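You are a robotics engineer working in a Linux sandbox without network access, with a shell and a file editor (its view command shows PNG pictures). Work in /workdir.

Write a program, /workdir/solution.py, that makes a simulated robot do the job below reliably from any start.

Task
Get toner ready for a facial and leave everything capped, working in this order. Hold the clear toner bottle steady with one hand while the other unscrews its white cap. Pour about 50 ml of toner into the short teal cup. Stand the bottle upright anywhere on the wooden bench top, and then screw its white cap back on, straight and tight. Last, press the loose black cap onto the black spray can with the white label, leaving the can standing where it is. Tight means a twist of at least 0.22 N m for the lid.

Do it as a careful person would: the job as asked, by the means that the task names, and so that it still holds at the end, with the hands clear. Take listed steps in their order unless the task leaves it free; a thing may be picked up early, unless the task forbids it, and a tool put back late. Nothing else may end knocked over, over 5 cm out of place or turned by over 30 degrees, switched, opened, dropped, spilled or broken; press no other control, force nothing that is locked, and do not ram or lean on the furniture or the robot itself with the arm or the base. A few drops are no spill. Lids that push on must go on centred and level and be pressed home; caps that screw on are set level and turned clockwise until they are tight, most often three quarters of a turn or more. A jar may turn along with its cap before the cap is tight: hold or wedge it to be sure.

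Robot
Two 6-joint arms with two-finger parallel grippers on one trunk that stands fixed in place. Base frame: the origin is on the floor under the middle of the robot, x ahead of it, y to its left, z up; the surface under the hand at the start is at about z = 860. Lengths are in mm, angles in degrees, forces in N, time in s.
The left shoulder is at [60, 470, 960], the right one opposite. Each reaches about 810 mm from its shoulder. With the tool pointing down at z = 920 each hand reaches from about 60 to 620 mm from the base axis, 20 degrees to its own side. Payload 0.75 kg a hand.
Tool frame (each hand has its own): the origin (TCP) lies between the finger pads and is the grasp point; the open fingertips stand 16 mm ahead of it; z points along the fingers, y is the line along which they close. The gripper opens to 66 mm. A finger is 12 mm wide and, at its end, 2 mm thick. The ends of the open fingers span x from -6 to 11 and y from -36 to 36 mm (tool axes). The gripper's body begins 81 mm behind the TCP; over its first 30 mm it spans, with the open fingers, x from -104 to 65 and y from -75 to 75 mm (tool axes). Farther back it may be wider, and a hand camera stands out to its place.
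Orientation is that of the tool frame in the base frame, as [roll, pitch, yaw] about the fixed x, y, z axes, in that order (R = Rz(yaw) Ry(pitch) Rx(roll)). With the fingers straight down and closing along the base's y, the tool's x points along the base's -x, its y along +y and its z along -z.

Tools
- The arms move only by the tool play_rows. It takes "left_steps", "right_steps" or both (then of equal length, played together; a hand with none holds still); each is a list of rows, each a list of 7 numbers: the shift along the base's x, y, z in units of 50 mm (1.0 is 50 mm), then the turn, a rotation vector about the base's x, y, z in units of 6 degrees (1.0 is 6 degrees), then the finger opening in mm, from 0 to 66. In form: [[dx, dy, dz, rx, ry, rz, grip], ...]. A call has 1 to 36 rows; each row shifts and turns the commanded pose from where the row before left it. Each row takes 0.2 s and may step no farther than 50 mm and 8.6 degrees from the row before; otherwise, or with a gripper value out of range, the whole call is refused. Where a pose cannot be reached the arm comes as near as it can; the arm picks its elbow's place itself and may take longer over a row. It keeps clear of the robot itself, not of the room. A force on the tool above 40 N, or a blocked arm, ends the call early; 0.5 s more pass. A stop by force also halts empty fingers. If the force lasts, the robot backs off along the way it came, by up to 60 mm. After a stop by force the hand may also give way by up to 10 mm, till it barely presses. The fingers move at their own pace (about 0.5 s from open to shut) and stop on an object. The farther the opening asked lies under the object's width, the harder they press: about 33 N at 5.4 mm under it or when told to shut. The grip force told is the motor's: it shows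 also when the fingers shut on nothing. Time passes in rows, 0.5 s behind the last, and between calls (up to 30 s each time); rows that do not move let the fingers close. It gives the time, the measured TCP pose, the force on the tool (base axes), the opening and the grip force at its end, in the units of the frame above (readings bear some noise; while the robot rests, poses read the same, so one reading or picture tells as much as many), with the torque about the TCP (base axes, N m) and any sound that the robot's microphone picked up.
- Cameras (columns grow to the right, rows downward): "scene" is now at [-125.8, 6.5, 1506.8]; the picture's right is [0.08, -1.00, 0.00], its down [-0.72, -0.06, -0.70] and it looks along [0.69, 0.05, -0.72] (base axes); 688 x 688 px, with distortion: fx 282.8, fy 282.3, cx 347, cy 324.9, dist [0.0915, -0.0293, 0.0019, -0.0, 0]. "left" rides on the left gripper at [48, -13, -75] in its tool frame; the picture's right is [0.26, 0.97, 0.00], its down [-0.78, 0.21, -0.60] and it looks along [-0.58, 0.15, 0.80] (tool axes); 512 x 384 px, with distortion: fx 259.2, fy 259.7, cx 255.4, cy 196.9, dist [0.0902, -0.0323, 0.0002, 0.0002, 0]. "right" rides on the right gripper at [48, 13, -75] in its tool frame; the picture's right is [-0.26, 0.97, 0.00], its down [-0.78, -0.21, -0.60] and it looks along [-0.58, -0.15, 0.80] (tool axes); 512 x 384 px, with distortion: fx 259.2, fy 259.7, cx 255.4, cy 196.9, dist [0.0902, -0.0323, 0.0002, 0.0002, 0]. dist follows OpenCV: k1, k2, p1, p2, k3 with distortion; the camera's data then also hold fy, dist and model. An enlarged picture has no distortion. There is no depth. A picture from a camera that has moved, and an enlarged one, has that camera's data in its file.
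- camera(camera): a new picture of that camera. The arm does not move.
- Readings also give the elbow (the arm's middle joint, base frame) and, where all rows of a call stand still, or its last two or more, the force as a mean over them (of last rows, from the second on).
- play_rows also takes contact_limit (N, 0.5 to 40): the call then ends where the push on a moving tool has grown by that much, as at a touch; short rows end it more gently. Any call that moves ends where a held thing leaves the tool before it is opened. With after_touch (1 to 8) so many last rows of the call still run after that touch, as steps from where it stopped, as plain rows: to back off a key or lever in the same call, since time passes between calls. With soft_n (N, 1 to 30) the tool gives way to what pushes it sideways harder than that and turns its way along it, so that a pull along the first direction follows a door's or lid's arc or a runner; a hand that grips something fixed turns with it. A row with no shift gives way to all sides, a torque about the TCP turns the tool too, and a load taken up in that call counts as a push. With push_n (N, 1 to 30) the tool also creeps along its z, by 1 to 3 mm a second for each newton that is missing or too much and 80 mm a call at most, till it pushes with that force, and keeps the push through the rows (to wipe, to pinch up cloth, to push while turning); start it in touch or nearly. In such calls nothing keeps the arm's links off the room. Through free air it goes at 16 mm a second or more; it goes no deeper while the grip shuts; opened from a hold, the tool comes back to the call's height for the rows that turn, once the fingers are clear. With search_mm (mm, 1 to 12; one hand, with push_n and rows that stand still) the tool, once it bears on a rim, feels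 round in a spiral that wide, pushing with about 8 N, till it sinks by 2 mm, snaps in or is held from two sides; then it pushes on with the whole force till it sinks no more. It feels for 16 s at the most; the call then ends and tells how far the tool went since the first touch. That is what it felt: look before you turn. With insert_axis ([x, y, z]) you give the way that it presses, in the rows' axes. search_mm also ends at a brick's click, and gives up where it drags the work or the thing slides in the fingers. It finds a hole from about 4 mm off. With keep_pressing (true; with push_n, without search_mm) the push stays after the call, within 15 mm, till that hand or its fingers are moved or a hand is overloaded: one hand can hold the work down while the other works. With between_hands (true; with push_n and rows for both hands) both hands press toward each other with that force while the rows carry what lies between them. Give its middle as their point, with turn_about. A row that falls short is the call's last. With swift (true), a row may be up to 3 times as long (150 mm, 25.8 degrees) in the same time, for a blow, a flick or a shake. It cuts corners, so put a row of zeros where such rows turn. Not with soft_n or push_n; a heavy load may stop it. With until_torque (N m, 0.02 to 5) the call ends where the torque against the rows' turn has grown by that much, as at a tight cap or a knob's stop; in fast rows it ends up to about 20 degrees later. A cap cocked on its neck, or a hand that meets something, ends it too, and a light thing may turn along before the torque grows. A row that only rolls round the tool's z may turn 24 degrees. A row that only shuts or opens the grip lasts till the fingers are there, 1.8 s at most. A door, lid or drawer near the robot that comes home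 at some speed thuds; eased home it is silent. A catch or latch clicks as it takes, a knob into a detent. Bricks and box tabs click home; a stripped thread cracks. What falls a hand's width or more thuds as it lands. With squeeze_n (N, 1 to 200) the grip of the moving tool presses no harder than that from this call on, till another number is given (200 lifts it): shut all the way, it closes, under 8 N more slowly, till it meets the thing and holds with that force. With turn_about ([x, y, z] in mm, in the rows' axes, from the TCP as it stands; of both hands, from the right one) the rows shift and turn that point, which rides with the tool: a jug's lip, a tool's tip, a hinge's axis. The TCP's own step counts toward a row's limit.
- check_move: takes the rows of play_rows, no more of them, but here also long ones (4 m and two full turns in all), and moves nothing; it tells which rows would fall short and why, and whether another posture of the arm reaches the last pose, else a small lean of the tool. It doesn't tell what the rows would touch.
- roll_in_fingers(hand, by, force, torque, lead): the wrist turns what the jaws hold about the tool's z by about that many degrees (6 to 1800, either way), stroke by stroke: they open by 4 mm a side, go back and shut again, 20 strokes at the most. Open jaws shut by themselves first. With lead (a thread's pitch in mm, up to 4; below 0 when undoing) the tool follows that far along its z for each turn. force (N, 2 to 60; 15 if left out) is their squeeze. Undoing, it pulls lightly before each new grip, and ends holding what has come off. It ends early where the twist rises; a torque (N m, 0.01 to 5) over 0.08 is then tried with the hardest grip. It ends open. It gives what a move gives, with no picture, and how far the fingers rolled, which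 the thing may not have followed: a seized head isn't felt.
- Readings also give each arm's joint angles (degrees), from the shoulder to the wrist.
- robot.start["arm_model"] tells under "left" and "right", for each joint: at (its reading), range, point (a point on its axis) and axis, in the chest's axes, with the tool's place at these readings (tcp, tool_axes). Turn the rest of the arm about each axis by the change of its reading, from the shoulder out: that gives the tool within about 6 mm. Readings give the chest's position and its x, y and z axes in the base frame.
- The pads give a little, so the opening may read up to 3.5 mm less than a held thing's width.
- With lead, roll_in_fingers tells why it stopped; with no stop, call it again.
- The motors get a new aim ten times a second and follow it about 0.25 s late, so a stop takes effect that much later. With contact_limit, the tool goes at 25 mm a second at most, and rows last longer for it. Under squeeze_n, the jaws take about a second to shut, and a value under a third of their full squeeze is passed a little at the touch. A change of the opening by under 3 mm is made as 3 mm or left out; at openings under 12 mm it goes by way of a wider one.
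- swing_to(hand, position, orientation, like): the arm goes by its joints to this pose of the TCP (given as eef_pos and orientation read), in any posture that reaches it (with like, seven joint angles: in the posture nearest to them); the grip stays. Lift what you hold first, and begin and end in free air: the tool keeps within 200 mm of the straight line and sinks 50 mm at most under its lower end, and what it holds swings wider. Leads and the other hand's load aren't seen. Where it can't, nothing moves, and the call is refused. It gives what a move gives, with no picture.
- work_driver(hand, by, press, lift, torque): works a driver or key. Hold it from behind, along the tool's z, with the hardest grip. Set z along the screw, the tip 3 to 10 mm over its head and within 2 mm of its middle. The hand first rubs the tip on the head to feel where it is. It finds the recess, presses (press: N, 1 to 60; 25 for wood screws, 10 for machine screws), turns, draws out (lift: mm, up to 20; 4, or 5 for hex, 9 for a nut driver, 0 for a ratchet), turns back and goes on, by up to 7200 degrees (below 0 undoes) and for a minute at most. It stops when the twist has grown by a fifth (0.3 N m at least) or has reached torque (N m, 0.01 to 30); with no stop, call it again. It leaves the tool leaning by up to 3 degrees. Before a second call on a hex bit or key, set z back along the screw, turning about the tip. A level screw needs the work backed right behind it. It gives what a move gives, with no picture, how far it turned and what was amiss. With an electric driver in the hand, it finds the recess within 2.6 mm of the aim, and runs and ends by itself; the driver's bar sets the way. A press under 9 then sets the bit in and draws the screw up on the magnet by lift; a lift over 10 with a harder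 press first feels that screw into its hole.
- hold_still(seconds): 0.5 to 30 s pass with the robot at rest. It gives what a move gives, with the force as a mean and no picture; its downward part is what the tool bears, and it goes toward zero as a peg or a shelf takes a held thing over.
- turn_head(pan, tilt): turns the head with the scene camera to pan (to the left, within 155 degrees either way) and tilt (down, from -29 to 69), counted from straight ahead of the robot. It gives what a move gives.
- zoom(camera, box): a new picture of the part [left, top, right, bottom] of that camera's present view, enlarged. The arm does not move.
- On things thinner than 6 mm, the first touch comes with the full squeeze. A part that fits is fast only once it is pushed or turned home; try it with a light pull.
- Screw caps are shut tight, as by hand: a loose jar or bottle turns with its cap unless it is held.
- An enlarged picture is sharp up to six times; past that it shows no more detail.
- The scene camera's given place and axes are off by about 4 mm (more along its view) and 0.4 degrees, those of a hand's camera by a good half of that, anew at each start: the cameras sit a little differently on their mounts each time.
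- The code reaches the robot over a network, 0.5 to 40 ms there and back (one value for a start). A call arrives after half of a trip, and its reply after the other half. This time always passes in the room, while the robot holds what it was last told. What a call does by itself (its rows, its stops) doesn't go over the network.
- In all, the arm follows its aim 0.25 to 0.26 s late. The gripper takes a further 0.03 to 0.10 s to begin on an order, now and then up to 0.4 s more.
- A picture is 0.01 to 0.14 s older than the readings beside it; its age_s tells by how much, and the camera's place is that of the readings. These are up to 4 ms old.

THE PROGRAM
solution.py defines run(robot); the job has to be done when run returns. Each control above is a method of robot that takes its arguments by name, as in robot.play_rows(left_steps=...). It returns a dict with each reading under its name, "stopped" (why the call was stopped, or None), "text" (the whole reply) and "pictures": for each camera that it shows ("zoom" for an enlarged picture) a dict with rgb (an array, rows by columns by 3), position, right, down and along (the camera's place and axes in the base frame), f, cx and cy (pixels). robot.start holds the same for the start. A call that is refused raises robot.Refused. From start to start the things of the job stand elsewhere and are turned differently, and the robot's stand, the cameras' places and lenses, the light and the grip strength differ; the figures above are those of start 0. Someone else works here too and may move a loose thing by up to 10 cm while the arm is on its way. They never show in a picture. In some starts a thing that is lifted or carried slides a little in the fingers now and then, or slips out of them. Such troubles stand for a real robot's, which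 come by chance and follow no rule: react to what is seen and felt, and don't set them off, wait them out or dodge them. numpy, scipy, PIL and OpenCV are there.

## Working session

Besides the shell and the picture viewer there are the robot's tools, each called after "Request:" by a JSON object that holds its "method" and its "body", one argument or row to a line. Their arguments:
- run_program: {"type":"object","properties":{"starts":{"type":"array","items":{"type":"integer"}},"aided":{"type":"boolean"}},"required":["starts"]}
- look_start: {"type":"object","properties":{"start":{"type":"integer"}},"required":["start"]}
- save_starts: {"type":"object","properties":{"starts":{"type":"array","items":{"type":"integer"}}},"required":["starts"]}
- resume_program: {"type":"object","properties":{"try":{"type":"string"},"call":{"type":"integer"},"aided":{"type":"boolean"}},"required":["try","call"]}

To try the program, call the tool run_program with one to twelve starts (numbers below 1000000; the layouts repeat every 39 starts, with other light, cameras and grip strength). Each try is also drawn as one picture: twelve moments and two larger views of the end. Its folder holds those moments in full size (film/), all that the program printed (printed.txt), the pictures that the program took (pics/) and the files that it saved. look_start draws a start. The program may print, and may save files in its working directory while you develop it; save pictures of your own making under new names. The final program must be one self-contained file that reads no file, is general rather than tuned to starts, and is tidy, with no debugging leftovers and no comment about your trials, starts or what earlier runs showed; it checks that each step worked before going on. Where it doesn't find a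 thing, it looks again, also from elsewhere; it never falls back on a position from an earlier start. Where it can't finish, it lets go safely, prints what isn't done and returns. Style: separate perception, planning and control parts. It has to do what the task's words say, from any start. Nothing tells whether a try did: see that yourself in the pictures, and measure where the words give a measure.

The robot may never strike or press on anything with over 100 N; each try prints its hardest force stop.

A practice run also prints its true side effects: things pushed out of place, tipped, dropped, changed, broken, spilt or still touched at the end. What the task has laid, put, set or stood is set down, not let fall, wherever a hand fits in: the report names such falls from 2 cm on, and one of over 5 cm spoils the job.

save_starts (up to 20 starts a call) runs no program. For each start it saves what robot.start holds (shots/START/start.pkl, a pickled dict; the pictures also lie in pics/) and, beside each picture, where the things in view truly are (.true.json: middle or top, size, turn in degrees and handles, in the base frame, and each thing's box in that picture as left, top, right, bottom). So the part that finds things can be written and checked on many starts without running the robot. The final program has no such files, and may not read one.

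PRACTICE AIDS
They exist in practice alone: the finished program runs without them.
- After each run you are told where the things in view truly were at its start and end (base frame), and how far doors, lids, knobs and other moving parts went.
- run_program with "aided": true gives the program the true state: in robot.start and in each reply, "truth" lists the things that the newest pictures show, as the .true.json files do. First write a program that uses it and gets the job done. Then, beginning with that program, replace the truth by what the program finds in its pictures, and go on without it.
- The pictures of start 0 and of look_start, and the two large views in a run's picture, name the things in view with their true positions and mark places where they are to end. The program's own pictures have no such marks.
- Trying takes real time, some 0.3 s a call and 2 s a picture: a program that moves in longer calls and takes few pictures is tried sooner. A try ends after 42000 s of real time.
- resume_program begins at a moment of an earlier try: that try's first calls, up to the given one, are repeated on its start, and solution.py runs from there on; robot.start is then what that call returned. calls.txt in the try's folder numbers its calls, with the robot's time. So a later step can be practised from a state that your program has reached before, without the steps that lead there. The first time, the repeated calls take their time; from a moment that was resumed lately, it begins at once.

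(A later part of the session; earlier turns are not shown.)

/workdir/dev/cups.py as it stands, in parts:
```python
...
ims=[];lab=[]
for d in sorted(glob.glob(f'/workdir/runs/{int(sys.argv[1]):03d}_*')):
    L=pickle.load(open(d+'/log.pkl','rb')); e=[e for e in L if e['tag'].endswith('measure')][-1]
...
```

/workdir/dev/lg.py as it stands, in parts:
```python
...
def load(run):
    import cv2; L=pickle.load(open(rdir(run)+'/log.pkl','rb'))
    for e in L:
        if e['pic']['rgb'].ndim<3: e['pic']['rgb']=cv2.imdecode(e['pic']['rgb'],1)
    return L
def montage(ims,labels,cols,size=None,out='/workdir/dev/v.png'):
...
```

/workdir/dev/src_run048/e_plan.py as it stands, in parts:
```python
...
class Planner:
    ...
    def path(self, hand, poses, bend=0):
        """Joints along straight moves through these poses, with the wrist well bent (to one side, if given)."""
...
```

Request:
{"method": "run_program", "body": {
  "starts": [3016,3017,3018,3019,3020,3021,3022,3023,3024,3025,3026,3027]
}}

```text
start 3016: the program ran to its end; ended at 482 s after 452 calls; force stops 0; side effects: none; picture: runs/048_start3016/film.png
truly, at the start (base frame, mm): toner bottle middle [355.0, 175.0, 929.0], turned -141.0 degrees; mixing cup middle [488.0, 422.0, 895.0], turned -164.0 degrees; care bench top top [660.0, 220.0, 860.0], turned -90.0 degrees; deodorant can middle [293.0, -13.0, 921.0], turned -156.0 degrees; lid middle [355.0, 175.0, 992.0], turned -141.0 degrees; deodorant can cap middle [380.0, -50.0, 884.0], turned -90.0 degrees; cleaning sponge middle [545.0, -580.0, 877.0]; measuring jug middle [596.0, 273.0, 920.0], turned -80.0 degrees; rinsing beaker middle [610.0, 130.0, 910.0], turned -90.0 degrees; right bench top drawer middle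 [438.0, -430.0, 736.0], slid to 0.0 (shut 0.0, open 343.0)
truly, at the end (base frame, mm): toner bottle middle [290.0, -197.0, 929.0], turned -136.0 degrees; mixing cup middle [488.0, 422.0, 895.0], turned -164.0 degrees; care bench top top [660.0, 220.0, 860.0], turned -90.0 degrees; deodorant can middle [291.0, -13.0, 921.0], turned -156.0 degrees; lid middle [290.0, -197.0, 993.0], turned 57.0 degrees; cleaning sponge middle [545.0, -580.0, 877.0]
truly, parts that move: right bench top drawer slides from 0 (shut) to 343 (open) mm: 0 at the start, 0 to 0 on the way, 0 at the end; battery tester switch turns from -7 (shut) to 7 (open) degrees: -7 at the start, -7 to -7 on the way, -7 at the end; battery tester bay spring contact slides from 0 (shut) to 3 (open) mm: -0 at the start, -0 to -0 on the way, -0 at the end; wax warmer dial turns from 0 (shut) to 180 (open) degrees: 0 at the start, 0 to 0 on the way, 0 at the end; electric toothbrush head turns from 0 (shut) to 360 (open) degrees: -0 at the start, -0 to -0 on the way, -0 at the end; right bench second drawer slides from 0 (shut) to 343 (open) mm: 0 at the start, 0 to 0 on the way, 0 at the end; ultraviolet steriliser start button slides from 0 (shut) to 3 (open) mm: -0 at the start, -0 to -0 on the way, -0 at the end; battery charger switch turns from -7 (shut) to 7 (open) degrees: -7 at the start, -7 to -7 on the way, -7 at the end
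Done: about 49 ml of toner are in the cup, and bottle and can are capped.

start 3017: the program ran to its end; ended at 484 s after 462 calls; force stops 0; side effects: none; picture: runs/048_start3017/film.png
truly, at the start (base frame, mm): toner bottle middle [470.0, 48.0, 929.0], turned -4.0 degrees; mixing cup middle [512.0, 272.0, 895.0], turned 87.0 degrees; deodorant can middle [561.0, 27.0, 921.0], turned -51.0 degrees; lid middle [470.0, 48.0, 992.0], turned -4.0 degrees; deodorant can cap middle [430.0, -100.0, 884.0], turned -90.0 degrees; measuring jug middle [646.0, 223.0, 920.0], turned -80.0 degrees; rinsing beaker middle [660.0, 80.0, 910.0], turned -90.0 degrees
truly, at the end (base frame, mm): toner bottle middle [336.0, -83.0, 929.0], turned -24.0 degrees; mixing cup middle [512.0, 272.0, 895.0], turned 87.0 degrees; deodorant can middle [559.0, 25.0, 921.0], turned -51.0 degrees
truly, parts that move: battery tester switch turns from -7 (shut) to 7 (open) degrees: -7 at the start, -7 to -7 on the way, -7 at the end; battery tester bay spring contact slides from 0 (shut) to 3 (open) mm: -0 at the start, -0 to -0 on the way, -0 at the end; right bench top drawer slides from 0 (shut) to 343 (open) mm: 0 at the start, 0 to 0 on the way, 0 at the end; wax warmer dial turns from 0 (shut) to 180 (open) degrees: 0 at the start, 0 to 0 on the way, 0 at the end; right bench second drawer slides from 0 (shut) to 343 (open) mm: 0 at the start, 0 to 0 on the way, 0 at the end; electric toothbrush button slides from 0 (shut) to 3 (open) mm: -0 at the start, -0 to -0 on the way, -0 at the end; battery charger switch turns from -7 (shut) to 7 (open) degrees: -7 at the start, -7 to -7 on the way, -7 at the end
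Done: about 49 ml of toner are in the cup, and bottle and can are capped.

start 3018: the program ran to its end; ended at 529 s after 480 calls; force stops 0; side effects: none; picture: runs/048_start3018/film.png
truly, at the start (base frame, mm): toner bottle middle [454.0, 210.0, 929.0], turned 23.0 degrees; mixing cup middle [400.0, 380.0, 895.0], turned -168.0 degrees; deodorant can middle [573.0, 31.0, 921.0], turned 136.0 degrees; lid middle [454.0, 210.0, 992.0], turned 23.0 degrees; measuring jug middle [646.0, 173.0, 920.0], turned -80.0 degrees; deodorant can cap middle [430.0, -150.0, 884.0], turned -90.0 degrees
truly, at the end (base frame, mm): toner bottle middle [340.0, -76.0, 929.0], turned -56.0 degrees; mixing cup middle [400.0, 380.0, 895.0], turned -168.0 degrees; deodorant can middle [576.0, 33.0, 921.0], turned 136.0 degrees
truly, parts that move: battery tester bay spring contact slides from 0 (shut) to 3 (open) mm: -0 at the start, -0 to -0 on the way, -0 at the end; battery tester switch turns from -7 (shut) to 7 (open) degrees: -7 at the start, -7 to -7 on the way, -7 at the end; right bench top drawer slides from 0 (shut) to 343 (open) mm: 0 at the start, 0 to 0 on the way, 0 at the end; right bench second drawer slides from 0 (shut) to 343 (open) mm: 0 at the start, 0 to 0 on the way, 0 at the end; left bench top drawer slides from 0 (shut) to 343 (open) mm: 0 at the start, 0 to 0 on the way, 0 at the end; ultraviolet steriliser start button slides from 0 (shut) to 3 (open) mm: -0 at the start, -0 to -0 on the way, -0 at the end; wax warmer dial turns from 0 (shut) to 180 (open) degrees: 0 at the start, 0 to 0 on the way, 0 at the end
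Done: about 50 ml of toner are in the cup, and bottle and can are capped.

start 3019: the program ran to its end; ended at 503 s after 493 calls; force stops 0; side effects: none; picture: runs/048_start3019/film.png
truly, at the start (base frame, mm): toner bottle middle [389.0, 15.0, 929.0], turned -35.0 degrees; mixing cup middle [416.0, 238.0, 895.0], turned -76.0 degrees; deodorant can middle [557.0, -67.0, 921.0], turned -140.0 degrees; lid middle [389.0, 15.0, 992.0], turned -35.0 degrees; deodorant can cap middle [380.0, -150.0, 884.0], turned -90.0 degrees; measuring jug middle [596.0, 173.0, 920.0], turned -80.0 degrees; rinsing beaker middle [610.0, 30.0, 910.0], turned -90.0 degrees; wax spatula middle [600.0, -115.0, 861.0], turned -94.0 degrees; battery middle [650.0, 219.0, 885.0], turned -90.0 degrees; battery middle [650.0, 251.0, 885.0], turned -90.0 degrees; battery middle [650.0, 283.0, 885.0], turned -90.0 degrees; blush brush middle [639.0, -195.0, 874.0], turned -85.0 degrees
truly, at the end (base frame, mm): toner bottle middle [311.0, -68.0, 929.0], turned -42.0 degrees; mixing cup middle [416.0, 238.0, 895.0], turned -76.0 degrees; deodorant can middle [556.0, -67.0, 921.0], turned -140.0 degrees; cleaning sponge middle [545.0, -680.0, 877.0]
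truly, parts that move: battery tester bay spring contact slides from 0 (shut) to 3 (open) mm: -0 at the start, -0 to -0 on the way, -0 at the end; battery tester switch turns from -7 (shut) to 7 (open) degrees: -7 at the start, -7 to -7 on the way, -7 at the end; electric toothbrush button slides from 0 (shut) to 3 (open) mm: -0 at the start, -0 to -0 on the way, -0 at the end; right bench top drawer slides from 0 (shut) to 343 (open) mm: 0 at the start, 0 to 0 on the way, 0 at the end; wax warmer dial turns from 0 (shut) to 180 (open) degrees: 0 at the start, 0 to 0 on the way, 0 at the end; right bench second drawer slides from 0 (shut) to 343 (open) mm: 0 at the start, 0 to 0 on the way, 0 at the end; battery charger switch turns from -7 (shut) to 7 (open) degrees: -7 at the start, -7 to -7 on the way, -7 at the end; electric toothbrush head turns from 0 (shut) to 360 (open) degrees: -0 at the start, -0 to -0 on the way, -0 at the end
Done: about 49 ml of toner are in the cup, and bottle and can are capped.

start 3020: the program ran to its end; ended at 458 s after 424 calls; force stops 0; side effects: none; picture: runs/048_start3020/film.png
truly, at the start (base frame, mm): toner bottle middle [443.0, 89.0, 929.0], turned -88.0 degrees; mixing cup middle [408.0, 331.0, 895.0], turned 157.0 degrees; deodorant can middle [385.0, 8.0, 921.0], turned -37.0 degrees; lid middle [443.0, 89.0, 992.0], turned -88.0 degrees; deodorant can cap middle [380.0, -100.0, 884.0], turned -90.0 degrees; measuring jug middle [596.0, 223.0, 920.0], turned -80.0 degrees; rinsing beaker middle [610.0, 80.0, 910.0], turned -90.0 degrees; wax spatula middle [600.0, -65.0, 861.0], turned -94.0 degrees; battery middle [650.0, 269.0, 885.0], turned -90.0 degrees; battery middle [650.0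, 301.0, 885.0], turned -90.0 degrees; blush brush middle [639.0, -144.0, 874.0], turned -85.0 degrees; battery middle [650.0, 333.0, 885.0], turned -90.0 degrees
truly, at the end (base frame, mm): toner bottle middle [291.0, -47.0, 929.0], turned -104.0 degrees; mixing cup middle [408.0, 331.0, 895.0], turned 157.0 degrees; deodorant can middle [385.0, 7.0, 921.0], turned -37.0 degrees; cleaning sponge middle [545.0, -630.0, 877.0]
truly, parts that move: battery tester switch turns from -7 (shut) to 7 (open) degrees: -7 at the start, -7 to -7 on the way, -7 at the end; battery tester bay spring contact slides from 0 (shut) to 3 (open) mm: -0 at the start, -0 to -0 on the way, -0 at the end; wax warmer dial turns from 0 (shut) to 180 (open) degrees: 0 at the start, 0 to 0 on the way, 0 at the end; electric toothbrush button slides from 0 (shut) to 3 (open) mm: -0 at the start, -0 to -0 on the way, -0 at the end; right bench top drawer slides from 0 (shut) to 343 (open) mm: 0 at the start, 0 to 0 on the way, 0 at the end; right bench second drawer slides from 0 (shut) to 343 (open) mm: 0 at the start, 0 to 0 on the way, 0 at the end; battery charger switch turns from -7 (shut) to 7 (open) degrees: -7 at the start, -7 to -7 on the way, -7 at the end; ultraviolet steriliser start button slides from 0 (shut) to 3 (open) mm: -0 at the start, -0 to -0 on the way, -0 at the end
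Done: about 50 ml of toner are in the cup, and bottle and can are capped.

start 3021: the program ran to its end; ended at 456 s after 427 calls; force stops 0; side effects: none; picture: runs/048_start3021/film.png
truly, at the start (base frame, mm): toner bottle middle [446.0, 71.0, 929.0], turned -86.0 degrees; mixing cup middle [368.0, 408.0, 895.0], turned -22.0 degrees; deodorant can middle [370.0, 20.0, 921.0], turned -132.0 degrees; lid middle [446.0, 71.0, 992.0], turned -86.0 degrees; deodorant can cap middle [430.0, -150.0, 884.0], turned -90.0 degrees; measuring jug middle [646.0, 173.0, 920.0], turned -80.0 degrees; rinsing beaker middle [660.0, 30.0, 910.0], turned -90.0 degrees
truly, at the end (base frame, mm): toner bottle middle [341.0, -104.0, 929.0], turned -64.0 degrees; mixing cup middle [368.0, 408.0, 895.0], turned -22.0 degrees; deodorant can middle [372.0, 20.0, 921.0], turned -132.0 degrees
truly, parts that move: battery tester bay spring contact slides from 0 (shut) to 3 (open) mm: -0 at the start, -0 to -0 on the way, -0 at the end; battery tester switch turns from -7 (shut) to 7 (open) degrees: -7 at the start, -7 to -7 on the way, -7 at the end; right bench top drawer slides from 0 (shut) to 343 (open) mm: 0 at the start, 0 to 0 on the way, 0 at the end; wax warmer dial turns from 0 (shut) to 180 (open) degrees: 0 at the start, 0 to 0 on the way, 0 at the end; right bench second drawer slides from 0 (shut) to 343 (open) mm: 0 at the start, 0 to 0 on the way, 0 at the end; left bench top drawer slides from 0 (shut) to 343 (open) mm: 0 at the start, 0 to 0 on the way, 0 at the end
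Done: about 48 ml of toner are in the cup, and bottle and can are capped.

start 3022: the program ran to its end; ended at 475 s after 432 calls; force stops 0; side effects: none; picture: runs/048_start3022/film.png
truly, at the start (base frame, mm): toner bottle middle [275.0, 181.0, 929.0], turned 105.0 degrees; mixing cup middle [464.0, 439.0, 895.0], turned -137.0 degrees; care bench top top [660.0, 220.0, 860.0], turned -90.0 degrees; deodorant can middle [492.0, 157.0, 921.0], turned -111.0 degrees; lid middle [275.0, 181.0, 992.0], turned 105.0 degrees; cleaning sponge middle [545.0, -580.0, 877.0]; measuring jug middle [596.0, 273.0, 920.0], turned -80.0 degrees; right bench top drawer middle [438.0, -430.0, 736.0], slid to 0.0 (shut 0.0, open 343.0)
truly, at the end (base frame, mm): toner bottle middle [309.0, -220.0, 929.0], turned 113.0 degrees; mixing cup middle [464.0, 439.0, 895.0], turned -137.0 degrees; deodorant can middle [495.0, 157.0, 921.0], turned -111.0 degrees; lid middle [309.0, -220.0, 993.0], turned -1.0 degrees; cleaning sponge middle [545.0, -580.0, 877.0]
truly, parts that move: right bench top drawer slides from 0 (shut) to 343 (open) mm: 0 at the start, 0 to 0 on the way, 0 at the end; battery tester switch turns from -7 (shut) to 7 (open) degrees: -7 at the start, -7 to -7 on the way, -7 at the end; battery tester bay spring contact slides from 0 (shut) to 3 (open) mm: -0 at the start, -0 to -0 on the way, -0 at the end; wax warmer dial turns from 0 (shut) to 180 (open) degrees: 0 at the start, 0 to 0 on the way, 0 at the end; right bench second drawer slides from 0 (shut) to 343 (open) mm: 0 at the start, 0 to 0 on the way, 0 at the end; ultraviolet steriliser start button slides from 0 (shut) to 3 (open) mm: -0 at the start, -0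 to -0 on the way, -0 at the end; battery charger switch turns from -7 (shut) to 7 (open) degrees: -7 at the start, -7 to -7 on the way, -7 at the end
Done: about 53 ml of toner are in the cup, and bottle and can are capped.

start 3023: the program ran to its end; ended at 496 s after 480 calls; force stops 0; side effects: none; picture: runs/048_start3023/film.png
truly, at the start (base frame, mm): toner bottle middle [399.0, 110.0, 929.0], turned 164.0 degrees; mixing cup middle [535.0, 366.0, 895.0], turned -47.0 degrees; deodorant can middle [464.0, 22.0, 921.0], turned -150.0 degrees; lid middle [399.0, 110.0, 992.0], turned 164.0 degrees; deodorant can cap middle [380.0, -100.0, 884.0], turned -90.0 degrees; measuring jug middle [596.0, 223.0, 920.0], turned -80.0 degrees; wax spatula middle [600.0, -65.0, 861.0], turned -94.0 degrees; rinsing beaker middle [610.0, 80.0, 910.0], turned -90.0 degrees; blush brush middle [639.0, -144.0, 874.0], turned -85.0 degrees; battery middle [650.0, 269.0, 885.0], turned -90.0 degrees; battery middle [650.0, 301.0, 885.0], turned -90.0 degrees
truly, at the end (base frame, mm): toner bottle middle [298.0, -61.0, 929.0], turned 130.0 degrees; mixing cup middle [535.0, 366.0, 895.0], turned -47.0 degrees; deodorant can middle [465.0, 23.0, 921.0], turned -146.0 degrees; cleaning sponge middle [545.0, -630.0, 877.0]
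truly, parts that move: battery tester switch turns from -7 (shut) to 7 (open) degrees: -7 at the start, -7 to -7 on the way, -7 at the end; battery tester bay spring contact slides from 0 (shut) to 3 (open) mm: -0 at the start, -0 to -0 on the way, -0 at the end; wax warmer dial turns from 0 (shut) to 180 (open) degrees: 0 at the start, 0 to 0 on the way, 0 at the end; electric toothbrush button slides from 0 (shut) to 3 (open) mm: -0 at the start, -0 to -0 on the way, -0 at the end; right bench top drawer slides from 0 (shut) to 343 (open) mm: 0 at the start, 0 to 0 on the way, 0 at the end; right bench second drawer slides from 0 (shut) to 343 (open) mm: 0 at the start, 0 to 0 on the way, 0 at the end; battery charger switch turns from -7 (shut) to 7 (open) degrees: -7 at the start, -7 to -7 on the way, -7 at the end; ultraviolet steriliser start button slides from 0 (shut) to 3 (open) mm: -0 at the start, -0 to -0 on the way, -0 at the end
Done: about 52 ml of toner are in the cup, and bottle and can are capped.

start 3024: the program ran to its end; ended at 469 s after 412 calls; force stops 0; side effects: none; picture: runs/048_start3024/film.png
truly, at the start (base frame, mm): toner bottle middle [325.0, 266.0, 929.0], turned -81.0 degrees; mixing cup middle [312.0, 416.0, 895.0], turned 73.0 degrees; deodorant can middle [470.0, 92.0, 921.0], turned 69.0 degrees; lid middle [325.0, 266.0, 992.0], turned -81.0 degrees; cleaning sponge middle [545.0, -580.0, 877.0]; measuring jug middle [596.0, 273.0, 920.0], turned -80.0 degrees; battery middle [650.0, 351.0, 885.0], turned -90.0 degrees; battery middle [650.0, 383.0, 885.0], turned -90.0 degrees; battery middle [650.0, 319.0, 885.0], turned -90.0 degrees; right bench top drawer middle [438.0, -430.0,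 736.0], slid to 0.0 (shut 0.0, open 343.0); battery middle [650.0, 415.0, 885.0], turned -90.0 degrees
truly, at the end (base frame, mm): toner bottle middle [304.0, -224.0, 929.0], turned -117.0 degrees; mixing cup middle [312.0, 416.0, 895.0], turned 73.0 degrees; care bench top top [660.0, 220.0, 860.0], turned -90.0 degrees; deodorant can middle [471.0, 92.0, 921.0], turned 71.0 degrees; lid middle [304.0, -224.0, 993.0], turned 69.0 degrees; cleaning sponge middle [545.0, -580.0, 877.0]
truly, parts that move: right bench top drawer slides from 0 (shut) to 343 (open) mm: 0 at the start, 0 to 0 on the way, 0 at the end; battery tester switch turns from -7 (shut) to 7 (open) degrees: -7 at the start, -7 to -7 on the way, -7 at the end; battery tester bay spring contact slides from 0 (shut) to 3 (open) mm: -0 at the start, -0 to -0 on the way, -0 at the end; wax warmer dial turns from 0 (shut) to 180 (open) degrees: 0 at the start, 0 to 0 on the way, 0 at the end; right bench second drawer slides from 0 (shut) to 343 (open) mm: 0 at the start, 0 to 0 on the way, 0 at the end; brush washer button button slides from 0 (shut) to 3 (open) mm: -0 at the start, -0 to -0 on the way, -0 at the end; left bench top drawer slides from 0 (shut) to 343 (open) mm: 0 at the start, 0 to 0 on the way, 0 at the end
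Done: about 51 ml of toner are in the cup, and bottle and can are capped.

start 3025: the program ran to its end; ended at 445 s after 420 calls; force stops 0; side effects: none; picture: runs/048_start3025/film.png
truly, at the start (base frame, mm): toner bottle middle [302.0, 182.0, 929.0], turned 42.0 degrees; mixing cup middle [369.0, 339.0, 895.0], turned 67.0 degrees; deodorant can middle [427.0, 50.0, 921.0], turned -64.0 degrees; lid middle [302.0, 182.0, 992.0], turned 42.0 degrees; measuring jug middle [596.0, 173.0, 920.0], turned -80.0 degrees; deodorant can cap middle [380.0, -150.0, 884.0], turned -90.0 degrees; cleaning sponge middle [545.0, -680.0, 877.0]; face cloth middle [633.0, -442.0, 863.0], its own corners [[526.0, -345.0, 865.0], [534.0, -542.0, 863.0], [733.0, -535.0, 863.0], [725.0, -338.0, 864.0]], 100% lying open; right bench top drawer middle [438.0, -530.0, 736.0], slid to 0.0 (shut 0.0, open 343.0)
truly, at the end (base frame, mm): toner bottle middle [306.0, -77.0, 929.0], turned 11.0 degrees; mixing cup middle [369.0, 339.0, 895.0], turned 67.0 degrees; deodorant can middle [426.0, 48.0, 921.0], turned -63.0 degrees; cleaning sponge middle [545.0, -680.0, 877.0]
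truly, parts that move: right bench top drawer slides from 0 (shut) to 343 (open) mm: 0 at the start, 0 to 0 on the way, 0 at the end; battery tester bay spring contact slides from 0 (shut) to 3 (open) mm: -0 at the start, -0 to -0 on the way, -0 at the end; battery tester switch turns from -7 (shut) to 7 (open) degrees: -7 at the start, -7 to -7 on the way, -7 at the end; wax warmer dial turns from 0 (shut) to 180 (open) degrees: 0 at the start, 0 to 0 on the way, 0 at the end; electric toothbrush button slides from 0 (shut) to 3 (open) mm: -0 at the start, -0 to -0 on the way, -0 at the end; right bench second drawer slides from 0 (shut) to 343 (open) mm: 0 at the start, 0 to 0 on the way, 0 at the end; left bench top drawer slides from 0 (shut) to 343 (open) mm: 0 at the start, 0 to 0 on the way, 0 at the end
Done: about 49 ml of toner are in the cup, and bottle and can are capped.

start 3026: the program ran to its end; ended at 445 s after 425 calls; force stops 0; side effects: none; picture: runs/048_start3026/film.png
truly, at the start (base frame, mm): toner bottle middle [425.0, 265.0, 929.0], turned 152.0 degrees; mixing cup middle [572.0, 338.0, 895.0], turned -138.0 degrees; deodorant can middle [479.0, -16.0, 921.0], turned -4.0 degrees; lid middle [425.0, 265.0, 992.0], turned 152.0 degrees; measuring jug middle [596.0, 173.0, 920.0], turned -80.0 degrees; cleaning sponge middle [545.0, -680.0, 877.0]; deodorant can cap middle [380.0, -150.0, 884.0], turned -90.0 degrees; battery middle [650.0, 283.0, 885.0], turned -90.0 degrees; battery middle [650.0, 251.0, 885.0], turned -90.0 degrees; battery middle [650.0, 315.0, 885.0], turned -90.0 degrees; battery middle [650.0, 219.0, 885.0], turned -90.0 degrees; face cloth middle [633.0, -442.0, 863.0], its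 own corners [[526.0, -345.0, 865.0], [534.0, -542.0, 863.0], [733.0, -535.0, 863.0], [725.0, -338.0, 864.0]], 100% lying open; right bench top drawer middle [438.0, -530.0, 736.0], slid to 0.0 (shut 0.0, open 343.0)
truly, at the end (base frame, mm): toner bottle middle [308.0, -61.0, 929.0], turned 106.0 degrees; mixing cup middle [572.0, 338.0, 895.0], turned -139.0 degrees; deodorant can middle [478.0, -17.0, 921.0], turned -5.0 degrees; cleaning sponge middle [545.0, -680.0, 877.0]
truly, parts that move: right bench top drawer slides from 0 (shut) to 343 (open) mm: 0 at the start, 0 to 0 on the way, 0 at the end; battery tester bay spring contact slides from 0 (shut) to 3 (open) mm: -0 at the start, -0 to -0 on the way, -0 at the end; battery tester switch turns from -7 (shut) to 7 (open) degrees: -7 at the start, -7 to -7 on the way, -7 at the end; wax warmer dial turns from 0 (shut) to 180 (open) degrees: 0 at the start, 0 to 0 on the way, 0 at the end; electric toothbrush button slides from 0 (shut) to 3 (open) mm: -0 at the start, -0 to -0 on the way, -0 at the end; right bench second drawer slides from 0 (shut) to 343 (open) mm: 0 at the start, 0 to 0 on the way, 0 at the end; ultraviolet steriliser start button slides from 0 (shut) to 3 (open) mm: -0 at the start, -0 to -0 on the way, -0 at the end; battery charger switch turns from -7 (shut) to 7 (open) degrees: -7 at the start, -7 to -7 on the way, -7 at the end
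Done: about 50 ml of toner are in the cup, and bottle and can are capped.

start 3027: the program ran to its end; ended at 440 s after 408 calls; force stops 0; side effects: none; picture: runs/048_start3027/film.png
truly, at the start (base frame, mm): toner bottle middle [373.0, 184.0, 929.0], turned 71.0 degrees; mixing cup middle [627.0, 331.0, 895.0], turned -73.0 degrees; deodorant can middle [424.0, 57.0, 921.0], turned -95.0 degrees; lid middle [373.0, 184.0, 992.0], turned 71.0 degrees; measuring jug middle [646.0, 173.0, 920.0], turned -80.0 degrees; deodorant can cap middle [430.0, -150.0, 884.0], turned -90.0 degrees
truly, at the end (base frame, mm): toner bottle middle [341.0, -101.0, 929.0], turned 60.0 degrees; mixing cup middle [627.0, 331.0, 895.0], turned -73.0 degrees; deodorant can middle [422.0, 56.0, 921.0], turned -94.0 degrees
truly, parts that move: battery tester bay spring contact slides from 0 (shut) to 3 (open) mm: -0 at the start, -0 to -0 on the way, -0 at the end; battery tester switch turns from -7 (shut) to 7 (open) degrees: -7 at the start, -7 to -7 on the way, -7 at the end; right bench top drawer slides from 0 (shut) to 343 (open) mm: 0 at the start, 0 to 0 on the way, 0 at the end; right bench second drawer slides from 0 (shut) to 343 (open) mm: 0 at the start, 0 to 0 on the way, 0 at the end; battery charger switch turns from -7 (shut) to 7 (open) degrees: -7 at the start, -7 to -7 on the way, -7 at the end; ultraviolet steriliser start button slides from 0 (shut) to 3 (open) mm: -0 at the start, -0 to -0 on the way, -0 at the end; wax warmer dial turns from 0 (shut) to 180 (open) degrees: 0 at the start, 0 to 0 on the way, 0 at the end
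Done: about 50 ml of toner are in the cup, and bottle and can are capped.
```

```bash
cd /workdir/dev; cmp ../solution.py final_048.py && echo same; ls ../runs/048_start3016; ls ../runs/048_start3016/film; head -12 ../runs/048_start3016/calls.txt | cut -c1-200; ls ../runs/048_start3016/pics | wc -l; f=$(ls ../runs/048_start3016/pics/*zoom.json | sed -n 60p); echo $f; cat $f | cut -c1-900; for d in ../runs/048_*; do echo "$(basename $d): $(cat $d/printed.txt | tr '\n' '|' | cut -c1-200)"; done
```

```text
same
calls.txt
film
film.png
pics
printed.txt
solution.py
00_0s.png
01_25s.png
02_49s.png
03_75s.png
04_100s.png
05_130s.png
06_161s.png
07_204s.png
08_255s.png
09_328s.png
10_406s.png
11_482s.png
1 2.2 s swing_to
2 3.5 s swing_to
3 3.5 s zoom
4 3.5 s zoom
5 3.6 s zoom
6 3.6 s zoom
7 3.6 s zoom
8 3.6 s zoom
9 3.7 s zoom
10 3.7 s zoom
11 5.5 s swing_to
12 6.5 s hold_still
330
../runs/048_start3016/pics/216_zoom.json
{"position": [328.7, 45.8, 1325.1], "right": [0.9612, -0.2757, 0.0073], "down": [-0.1929, -0.6904, -0.6972], "along": [0.1972, 0.6687, -0.7169], "f": 1557.2, "cx": 260.7, "cy": 199.5, "age_s": 0.048}
048_start3016: Done: about 49 ml of toner are in the cup, and bottle and can are capped.|
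048_start3017: Done: about 49 ml of toner are in the cup, and bottle and can are capped.|
048_start3018: Done: about 50 ml of toner are in the cup, and bottle and can are capped.|
048_start3019: Done: about 49 ml of toner are in the cup, and bottle and can are capped.|
048_start3020: Done: about 50 ml of toner are in the cup, and bottle and can are capped.|
048_start3021: Done: about 48 ml of toner are in the cup, and bottle and can are capped.|
048_start3022: Done: about 53 ml of toner are in the cup, and bottle and can are capped.|
048_start3023: Done: about 52 ml of toner are in the cup, and bottle and can are capped.|
048_start3024: Done: about 51 ml of toner are in the cup, and bottle and can are capped.|
048_start3025: Done: about 49 ml of toner are in the cup, and bottle and can are capped.|
048_start3026: Done: about 50 ml of toner are in the cup, and bottle and can are capped.|
048_start3027: Done: about 50 ml of toner are in the cup, and bottle and can are capped.|
```

View /workdir/runs/048_start3016/film.png

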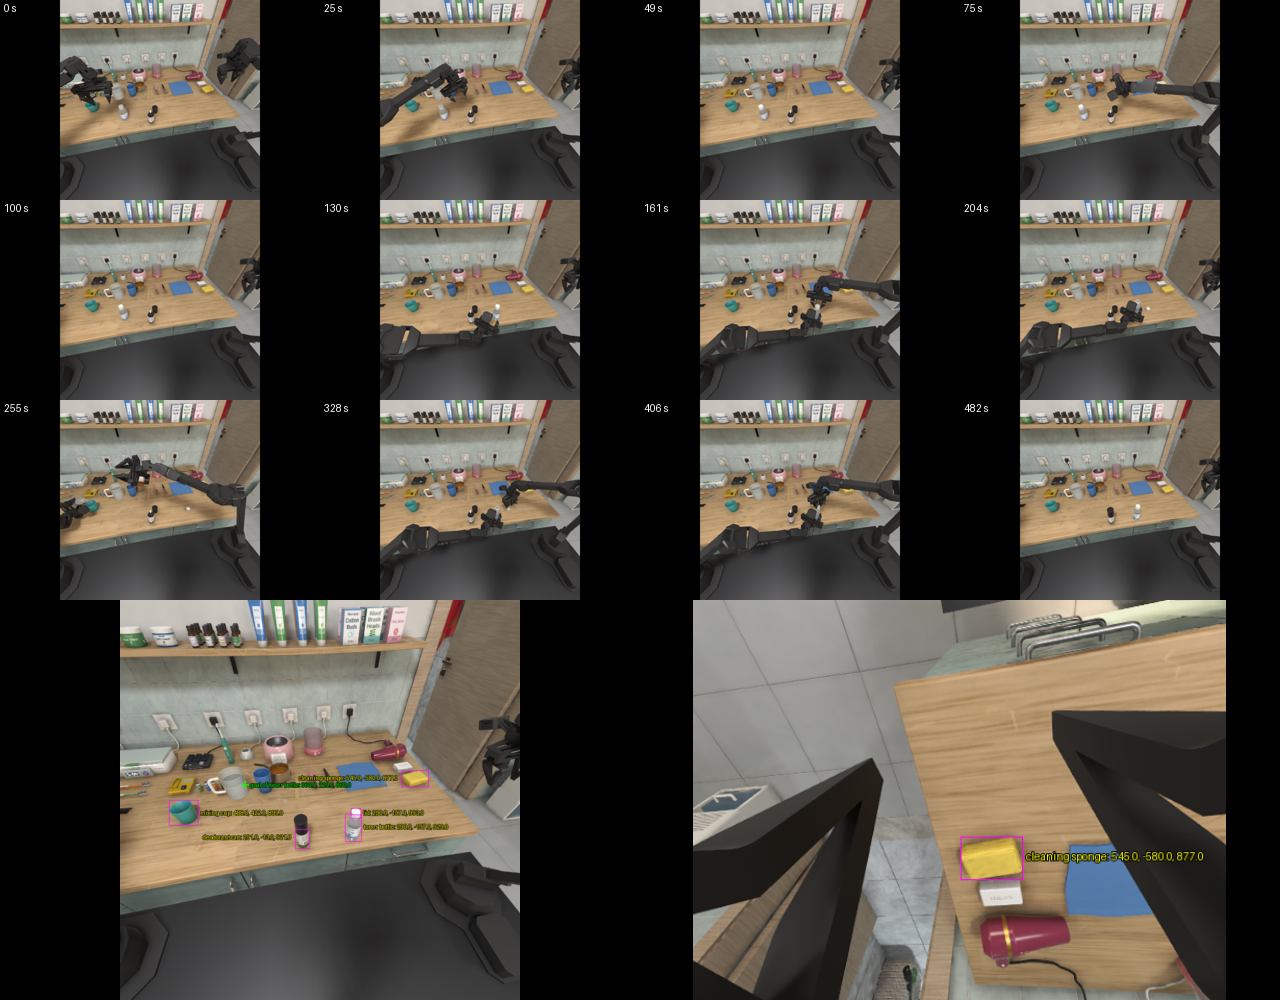

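```bash
cd /workdir/dev; cat dv.py | head -40; cat > fin.py <<'E'
"""python3 fin.py RUN -> v.png (last cup picture, level re-read), v1.png (end state), from a run without debug logs"""
from dv import *
import sys, json, os
from PIL import Image
cups=[];cl=[];ends=[];el=[]
for d in sorted(glob.glob(f'/workdir/runs/{int(sys.argv[1]):03d}_*')):
    js=sorted(glob.glob(d+'/pics/*_zoom.json'),key=lambda p:int(os.path.basename(p).split('_')[0]))
    meta=[json.load(open(j)) for j in js]
    scene=np.array(meta[0]['position'])
    hand=[(j,m) for j,m in zip(js,meta) if np.linalg.norm(np.array(m['position'])-scene)>30]
    # the longest series of pictures from one standing place of a hand camera = the watch over the cup
    groups=[]
    for j,m in hand:
        if groups and np.linalg.norm(np.array(m['position'])-groups[-1][-1][1]['position'])<25: groups[-1].append((j,m))
        else: groups.append([(j,m)])
    g=max(groups,key=len); j,m=g[-1]
    im=np.array(Image.open(j.replace('.json','.png')).convert('RGB')); h,w=im.shape[:2]
    cups.append(cv2.resize(im[:, (w-h)//2:(w+h)//2],(300,300))); cl.append(d.split('start')[1]+' '+os.path.basename(j)[:3]+' n%d '%len(g)+open(d+'/printed.txt').read().split('about ')[-1][:5])
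    im=np.array(Image.open(js[-1].replace('.json','.png')).convert('RGB'))
    last=np.array(Image.open(sorted(glob.glob(d+'/film/*'))[-1]).convert('RGB'))
    ends.append(cv2.resize(im,(300,300))); el.append(d.split('start')[1])
montage(ends,el,4); os.replace('v.png','v1.png'); montage(cups,cl,4)
E
python3 fin.py 48; ls -la v.png v1.png
```

```text
import glob
exec(''.join(open(f).read() for f in sorted(glob.glob('/workdir/dev/src/[a-e]_*.py'))))
from lg import *
np.set_printoptions(suppress=True,linewidth=200,precision=2)
def V(e): return View(e['pic'],Pose(*e['pose']))
def rect(v,base,axis=UP,half=45,lo=-15,hi=165,s=4):
    """picture resampled on the plane through the axis that faces the camera"""
    side=unit(np.cross(base-v.pose.p,axis)); b,a=np.meshgrid(np.arange(hi,lo,-1/s),np.arange(-half,half,1/s),indexing='ij')
    im,ok=v.sample(base+a[...,None]*side+b[...,None]*axis); im[~ok]=0
    n=np.cross(side,axis)
    def to(P):
        d=P-v.pose.p; t=((base-v.pose.p)@n)/(d@n); H=v.pose.p+d*t[...,None]-base
        return np.stack([(H@side+half)*s,(hi-H@axis)*s],-1)
    return im,to
def rings(im,to,pose,prof,col=(255,0,0),step=6):
    a=np.radians(np.arange(0,360,step))
    for r,z in prof:
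        for u,w in to(pose.apply(np.c_[r*np.cos(a),r*np.sin(a),0*a+z])):
            if 0<=u<im.shape[1]-1 and 0<=w<im.shape[0]-1: im[int(round(w)),int(round(u))]=col
def overlay(v,shape,pose,hidden=None,crop=True,size=420,im=None):
    r=EdgeFinder(v,hidden).search(shape,pose,1.5); src=v.rgb
    if r is None: return cv2.resize(src,(size,size))
    uv=v.project(pose.apply(r[0])); c=(uv.min(0)+uv.max(0))/2; h=np.ptp(uv,axis=0).max()*.6; s=size/2/h
    M=np.array([[s,0,size/2-s*c[0]],[0,s,size/2-s*c[1]]]); im=cv2.warpAffine(src,M,(size,size),flags=cv2.INTER_CUBIC)
    for p,f,w in zip(uv,r[2],r[3]):
        if w>.3: cv2.circle(im,tuple(np.round(M@[*f,1]).astype(int).tolist()),1,(0,255,0),-1)
        cv2.circle(im,tuple(np.round(M@[*p,1]).astype(int).tolist()),1,(255,0,0),-1)
    return im
exec(open('/workdir/dev/src/f_rig.py').read())
BY={s.name:s for s in (BOTTLE,OPEN_BOTTLE,LID,CUP,CAN,CAP,CAPPED_CAN)}
class Replay(Rig):
    """rig frozen at log entry e"""
    def __init__(s,d,e):
        st=d['start']; Rig.__init__(s,type('R',(),{'start':st})); s.e=e; s.calibration.scene_error=d['scene']
        for h in HANDS: s.arms[h].error=d['err'][h]
    def joints(s,h): return s.e['q'][h] if hasattr(s,'e') else Rig.joints(s,h)
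    def read_pose(s,h): return s.arms[h].correction(s.joints(h)).inverse()@Pose(*s.e['tool'][h]) if hasattr(s,'e') else Rig.read_pose(s,h)
    def width(s,h): return s.e['w'][h]
def replay(run,i,L=None):
    L=L or load(run); d=pickle.load(open(rdir(run)+'/cal.pkl','rb')); e=L[i]; rig=Replay(d,e); W=World(rig)
-rw-r--r-- 1 agent agent 1341821 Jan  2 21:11 v.png
-rw-r--r-- 1 agent agent 1468024 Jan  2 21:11 v1.png
```

View /workdir/dev/v.png

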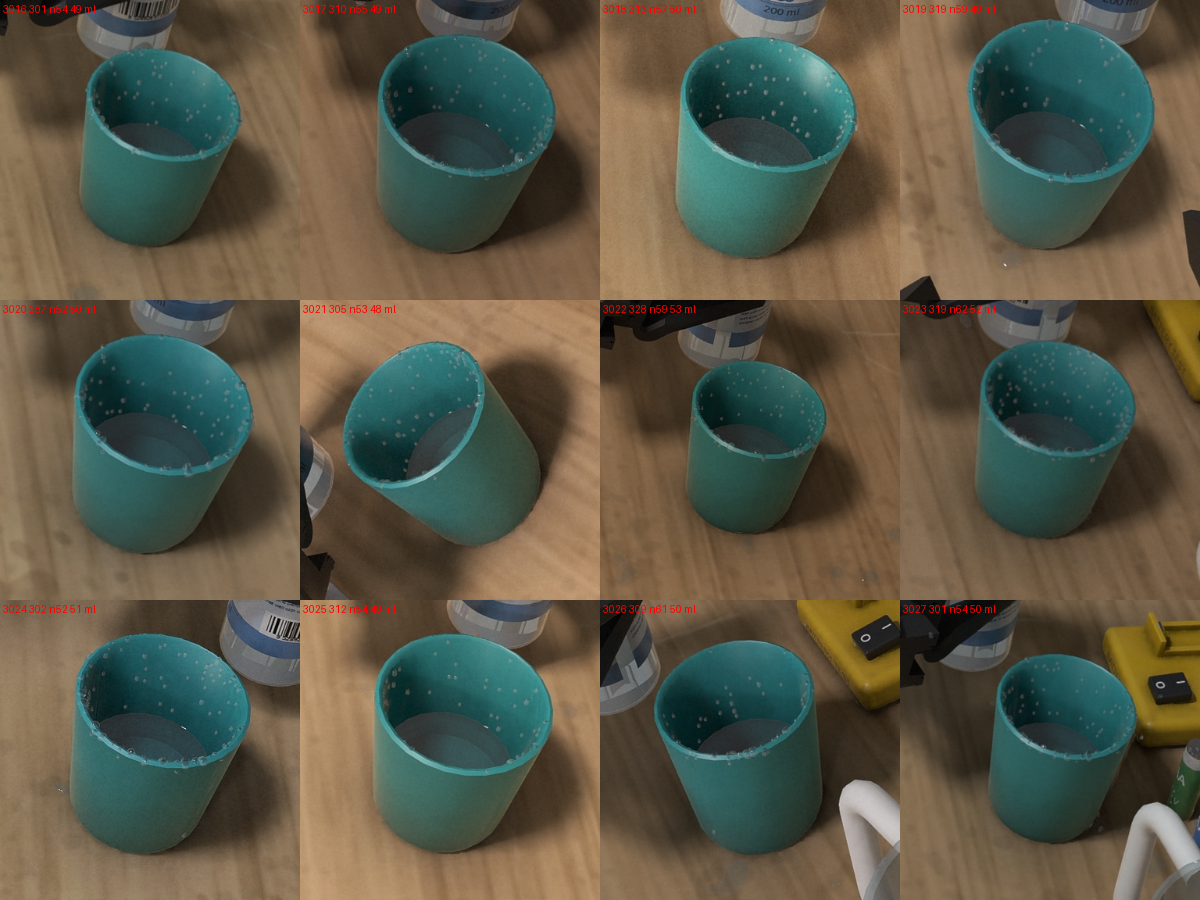

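View /workdir/dev/v1.png

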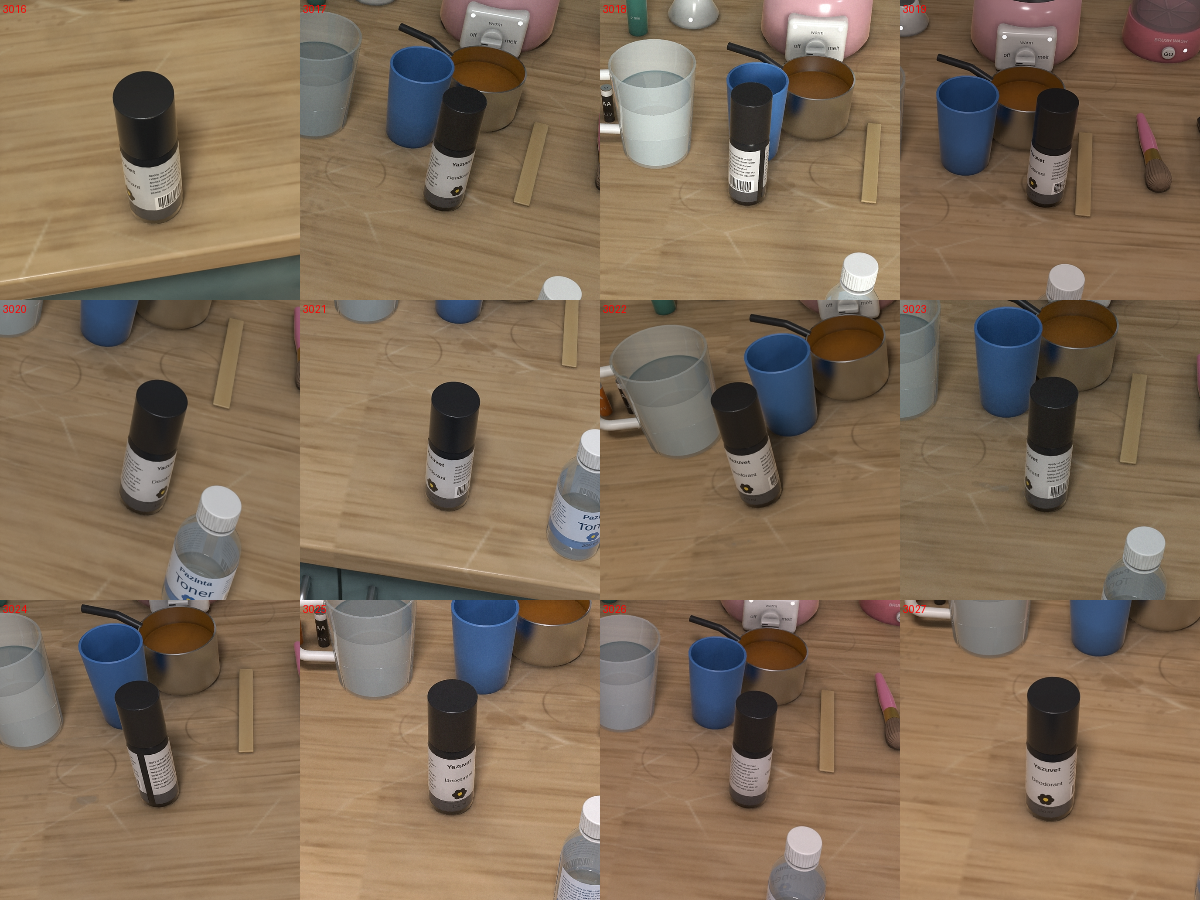

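```bash
cd /workdir/dev; sed -n 1,124p src/d_find.py | grep -n "def " ; grep -n "class View" -A32 src/*.py | cut -c1-170 | head -48; grep -n "def cup_volume" -A8 src/*.py | cut -c1-170
```

```text
1:def colour_match(shape, view, colour, attitude, places):
20:def search_shape(shape, view, centre, radius, hidden=None, attitudes=(standing((0, 0)),)):
52:    def __init__(self, views):
65:    def settle(self, known):
76:    def distance(self, points):
82:def cup_inner_radius(height):
86:def cup_volume(level):
92:def far_wall(cup, eye, levels):
101:def unseen_volume(cup, eye):
107:def read_level(view, cup, covered):
116:    def contrast(gap):
src/a_geom.py:250:class View:
src/a_geom.py-251-    """A picture and the pose of its camera (x right, y down, z along)."""
src/a_geom.py-252-
src/a_geom.py-253-    def __init__(self, picture, pose=None):
src/a_geom.py-254-        self.picture = picture
src/a_geom.py-255-        self.rgb = picture["rgb"]
src/a_geom.py-256-        self.size = np.array(self.rgb.shape[1::-1])
src/a_geom.py-257-        self.focal = np.array([picture["f"], picture.get("fy", picture["f"])])
src/a_geom.py-258-        self.centre = np.array([picture["cx"], picture["cy"]])
src/a_geom.py-259-        self.dist = np.array(picture.get("dist", np.zeros(5)), float)
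src/a_geom.py-260-        u, _, vt = np.linalg.svd(np.column_stack([picture["right"], picture["down"], picture["along"]]))
src/a_geom.py-261-        self.given = Pose(np.array(picture["position"], float), u @ vt)
src/a_geom.py-262-        self.pose = self.given if pose is None else pose
src/a_geom.py-263-
src/a_geom.py-264-    def at(self, pose):
src/a_geom.py-265-        return View(self.picture, pose)
src/a_geom.py-266-
src/a_geom.py-267-    def project(self, points):
src/a_geom.py-268-        d = (np.asarray(points, float) - self.pose.p) @ self.pose.R
src/a_geom.py-269-        depth = np.maximum(d[..., 2], 1e-3)
src/a_geom.py-270-        x, y = d[..., 0] / depth, d[..., 1] / depth
src/a_geom.py-271-        k1, k2, p1, p2 = self.dist[:4]
src/a_geom.py-272-        r2 = np.minimum(x * x + y * y, 3.0)
src/a_geom.py-273-        gain = 1 + r2 * (k1 + r2 * k2)
src/a_geom.py-274-        bent = [x * gain + 2 * p1 * x * y + p2 * (r2 + 2 * x * x), y * gain + p1 * (r2 + 2 * y * y) + 2 * p2 * x * y]
src/a_geom.py-275-        return np.stack(bent, -1) * self.focal + self.centre
src/a_geom.py-276-
src/a_geom.py-277-    def inside(self, pixels, border=1.0):
src/a_geom.py-278-        return np.all((pixels > border) & (pixels < self.size - 1 - border), axis=-1)
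src/a_geom.py-279-
src/a_geom.py-280-    def rays(self, pixels):
src/a_geom.py-281-        pixels = np.asarray(pixels, float)
src/a_geom.py-282-        matrix = np.array([[self.focal[0], 0, self.centre[0]], [0, self.focal[1], self.centre[1]], [0, 0, 1]])
src/d_find.py:86:def cup_volume(level):
src/d_find.py-87-    """Millilitres in the cup at a level above the bench."""
src/d_find.py-88-    low, high = cup_inner_radius(CUP_FLOOR), cup_inner_radius(level)
src/d_find.py-89-    return max(0.0, np.pi * (level - CUP_FLOOR) * (low * low + low * high + high * high) / 3000)
src/d_find.py-90-
src/d_find.py-91-
src/d_find.py-92-def far_wall(cup, eye, levels):
src/d_find.py-93-    """Points on the cup's inner wall across from the eye, a row for each level, and which show over the rim."""
src/d_find.py-94-    eye = cup.inverse().apply(eye)
```

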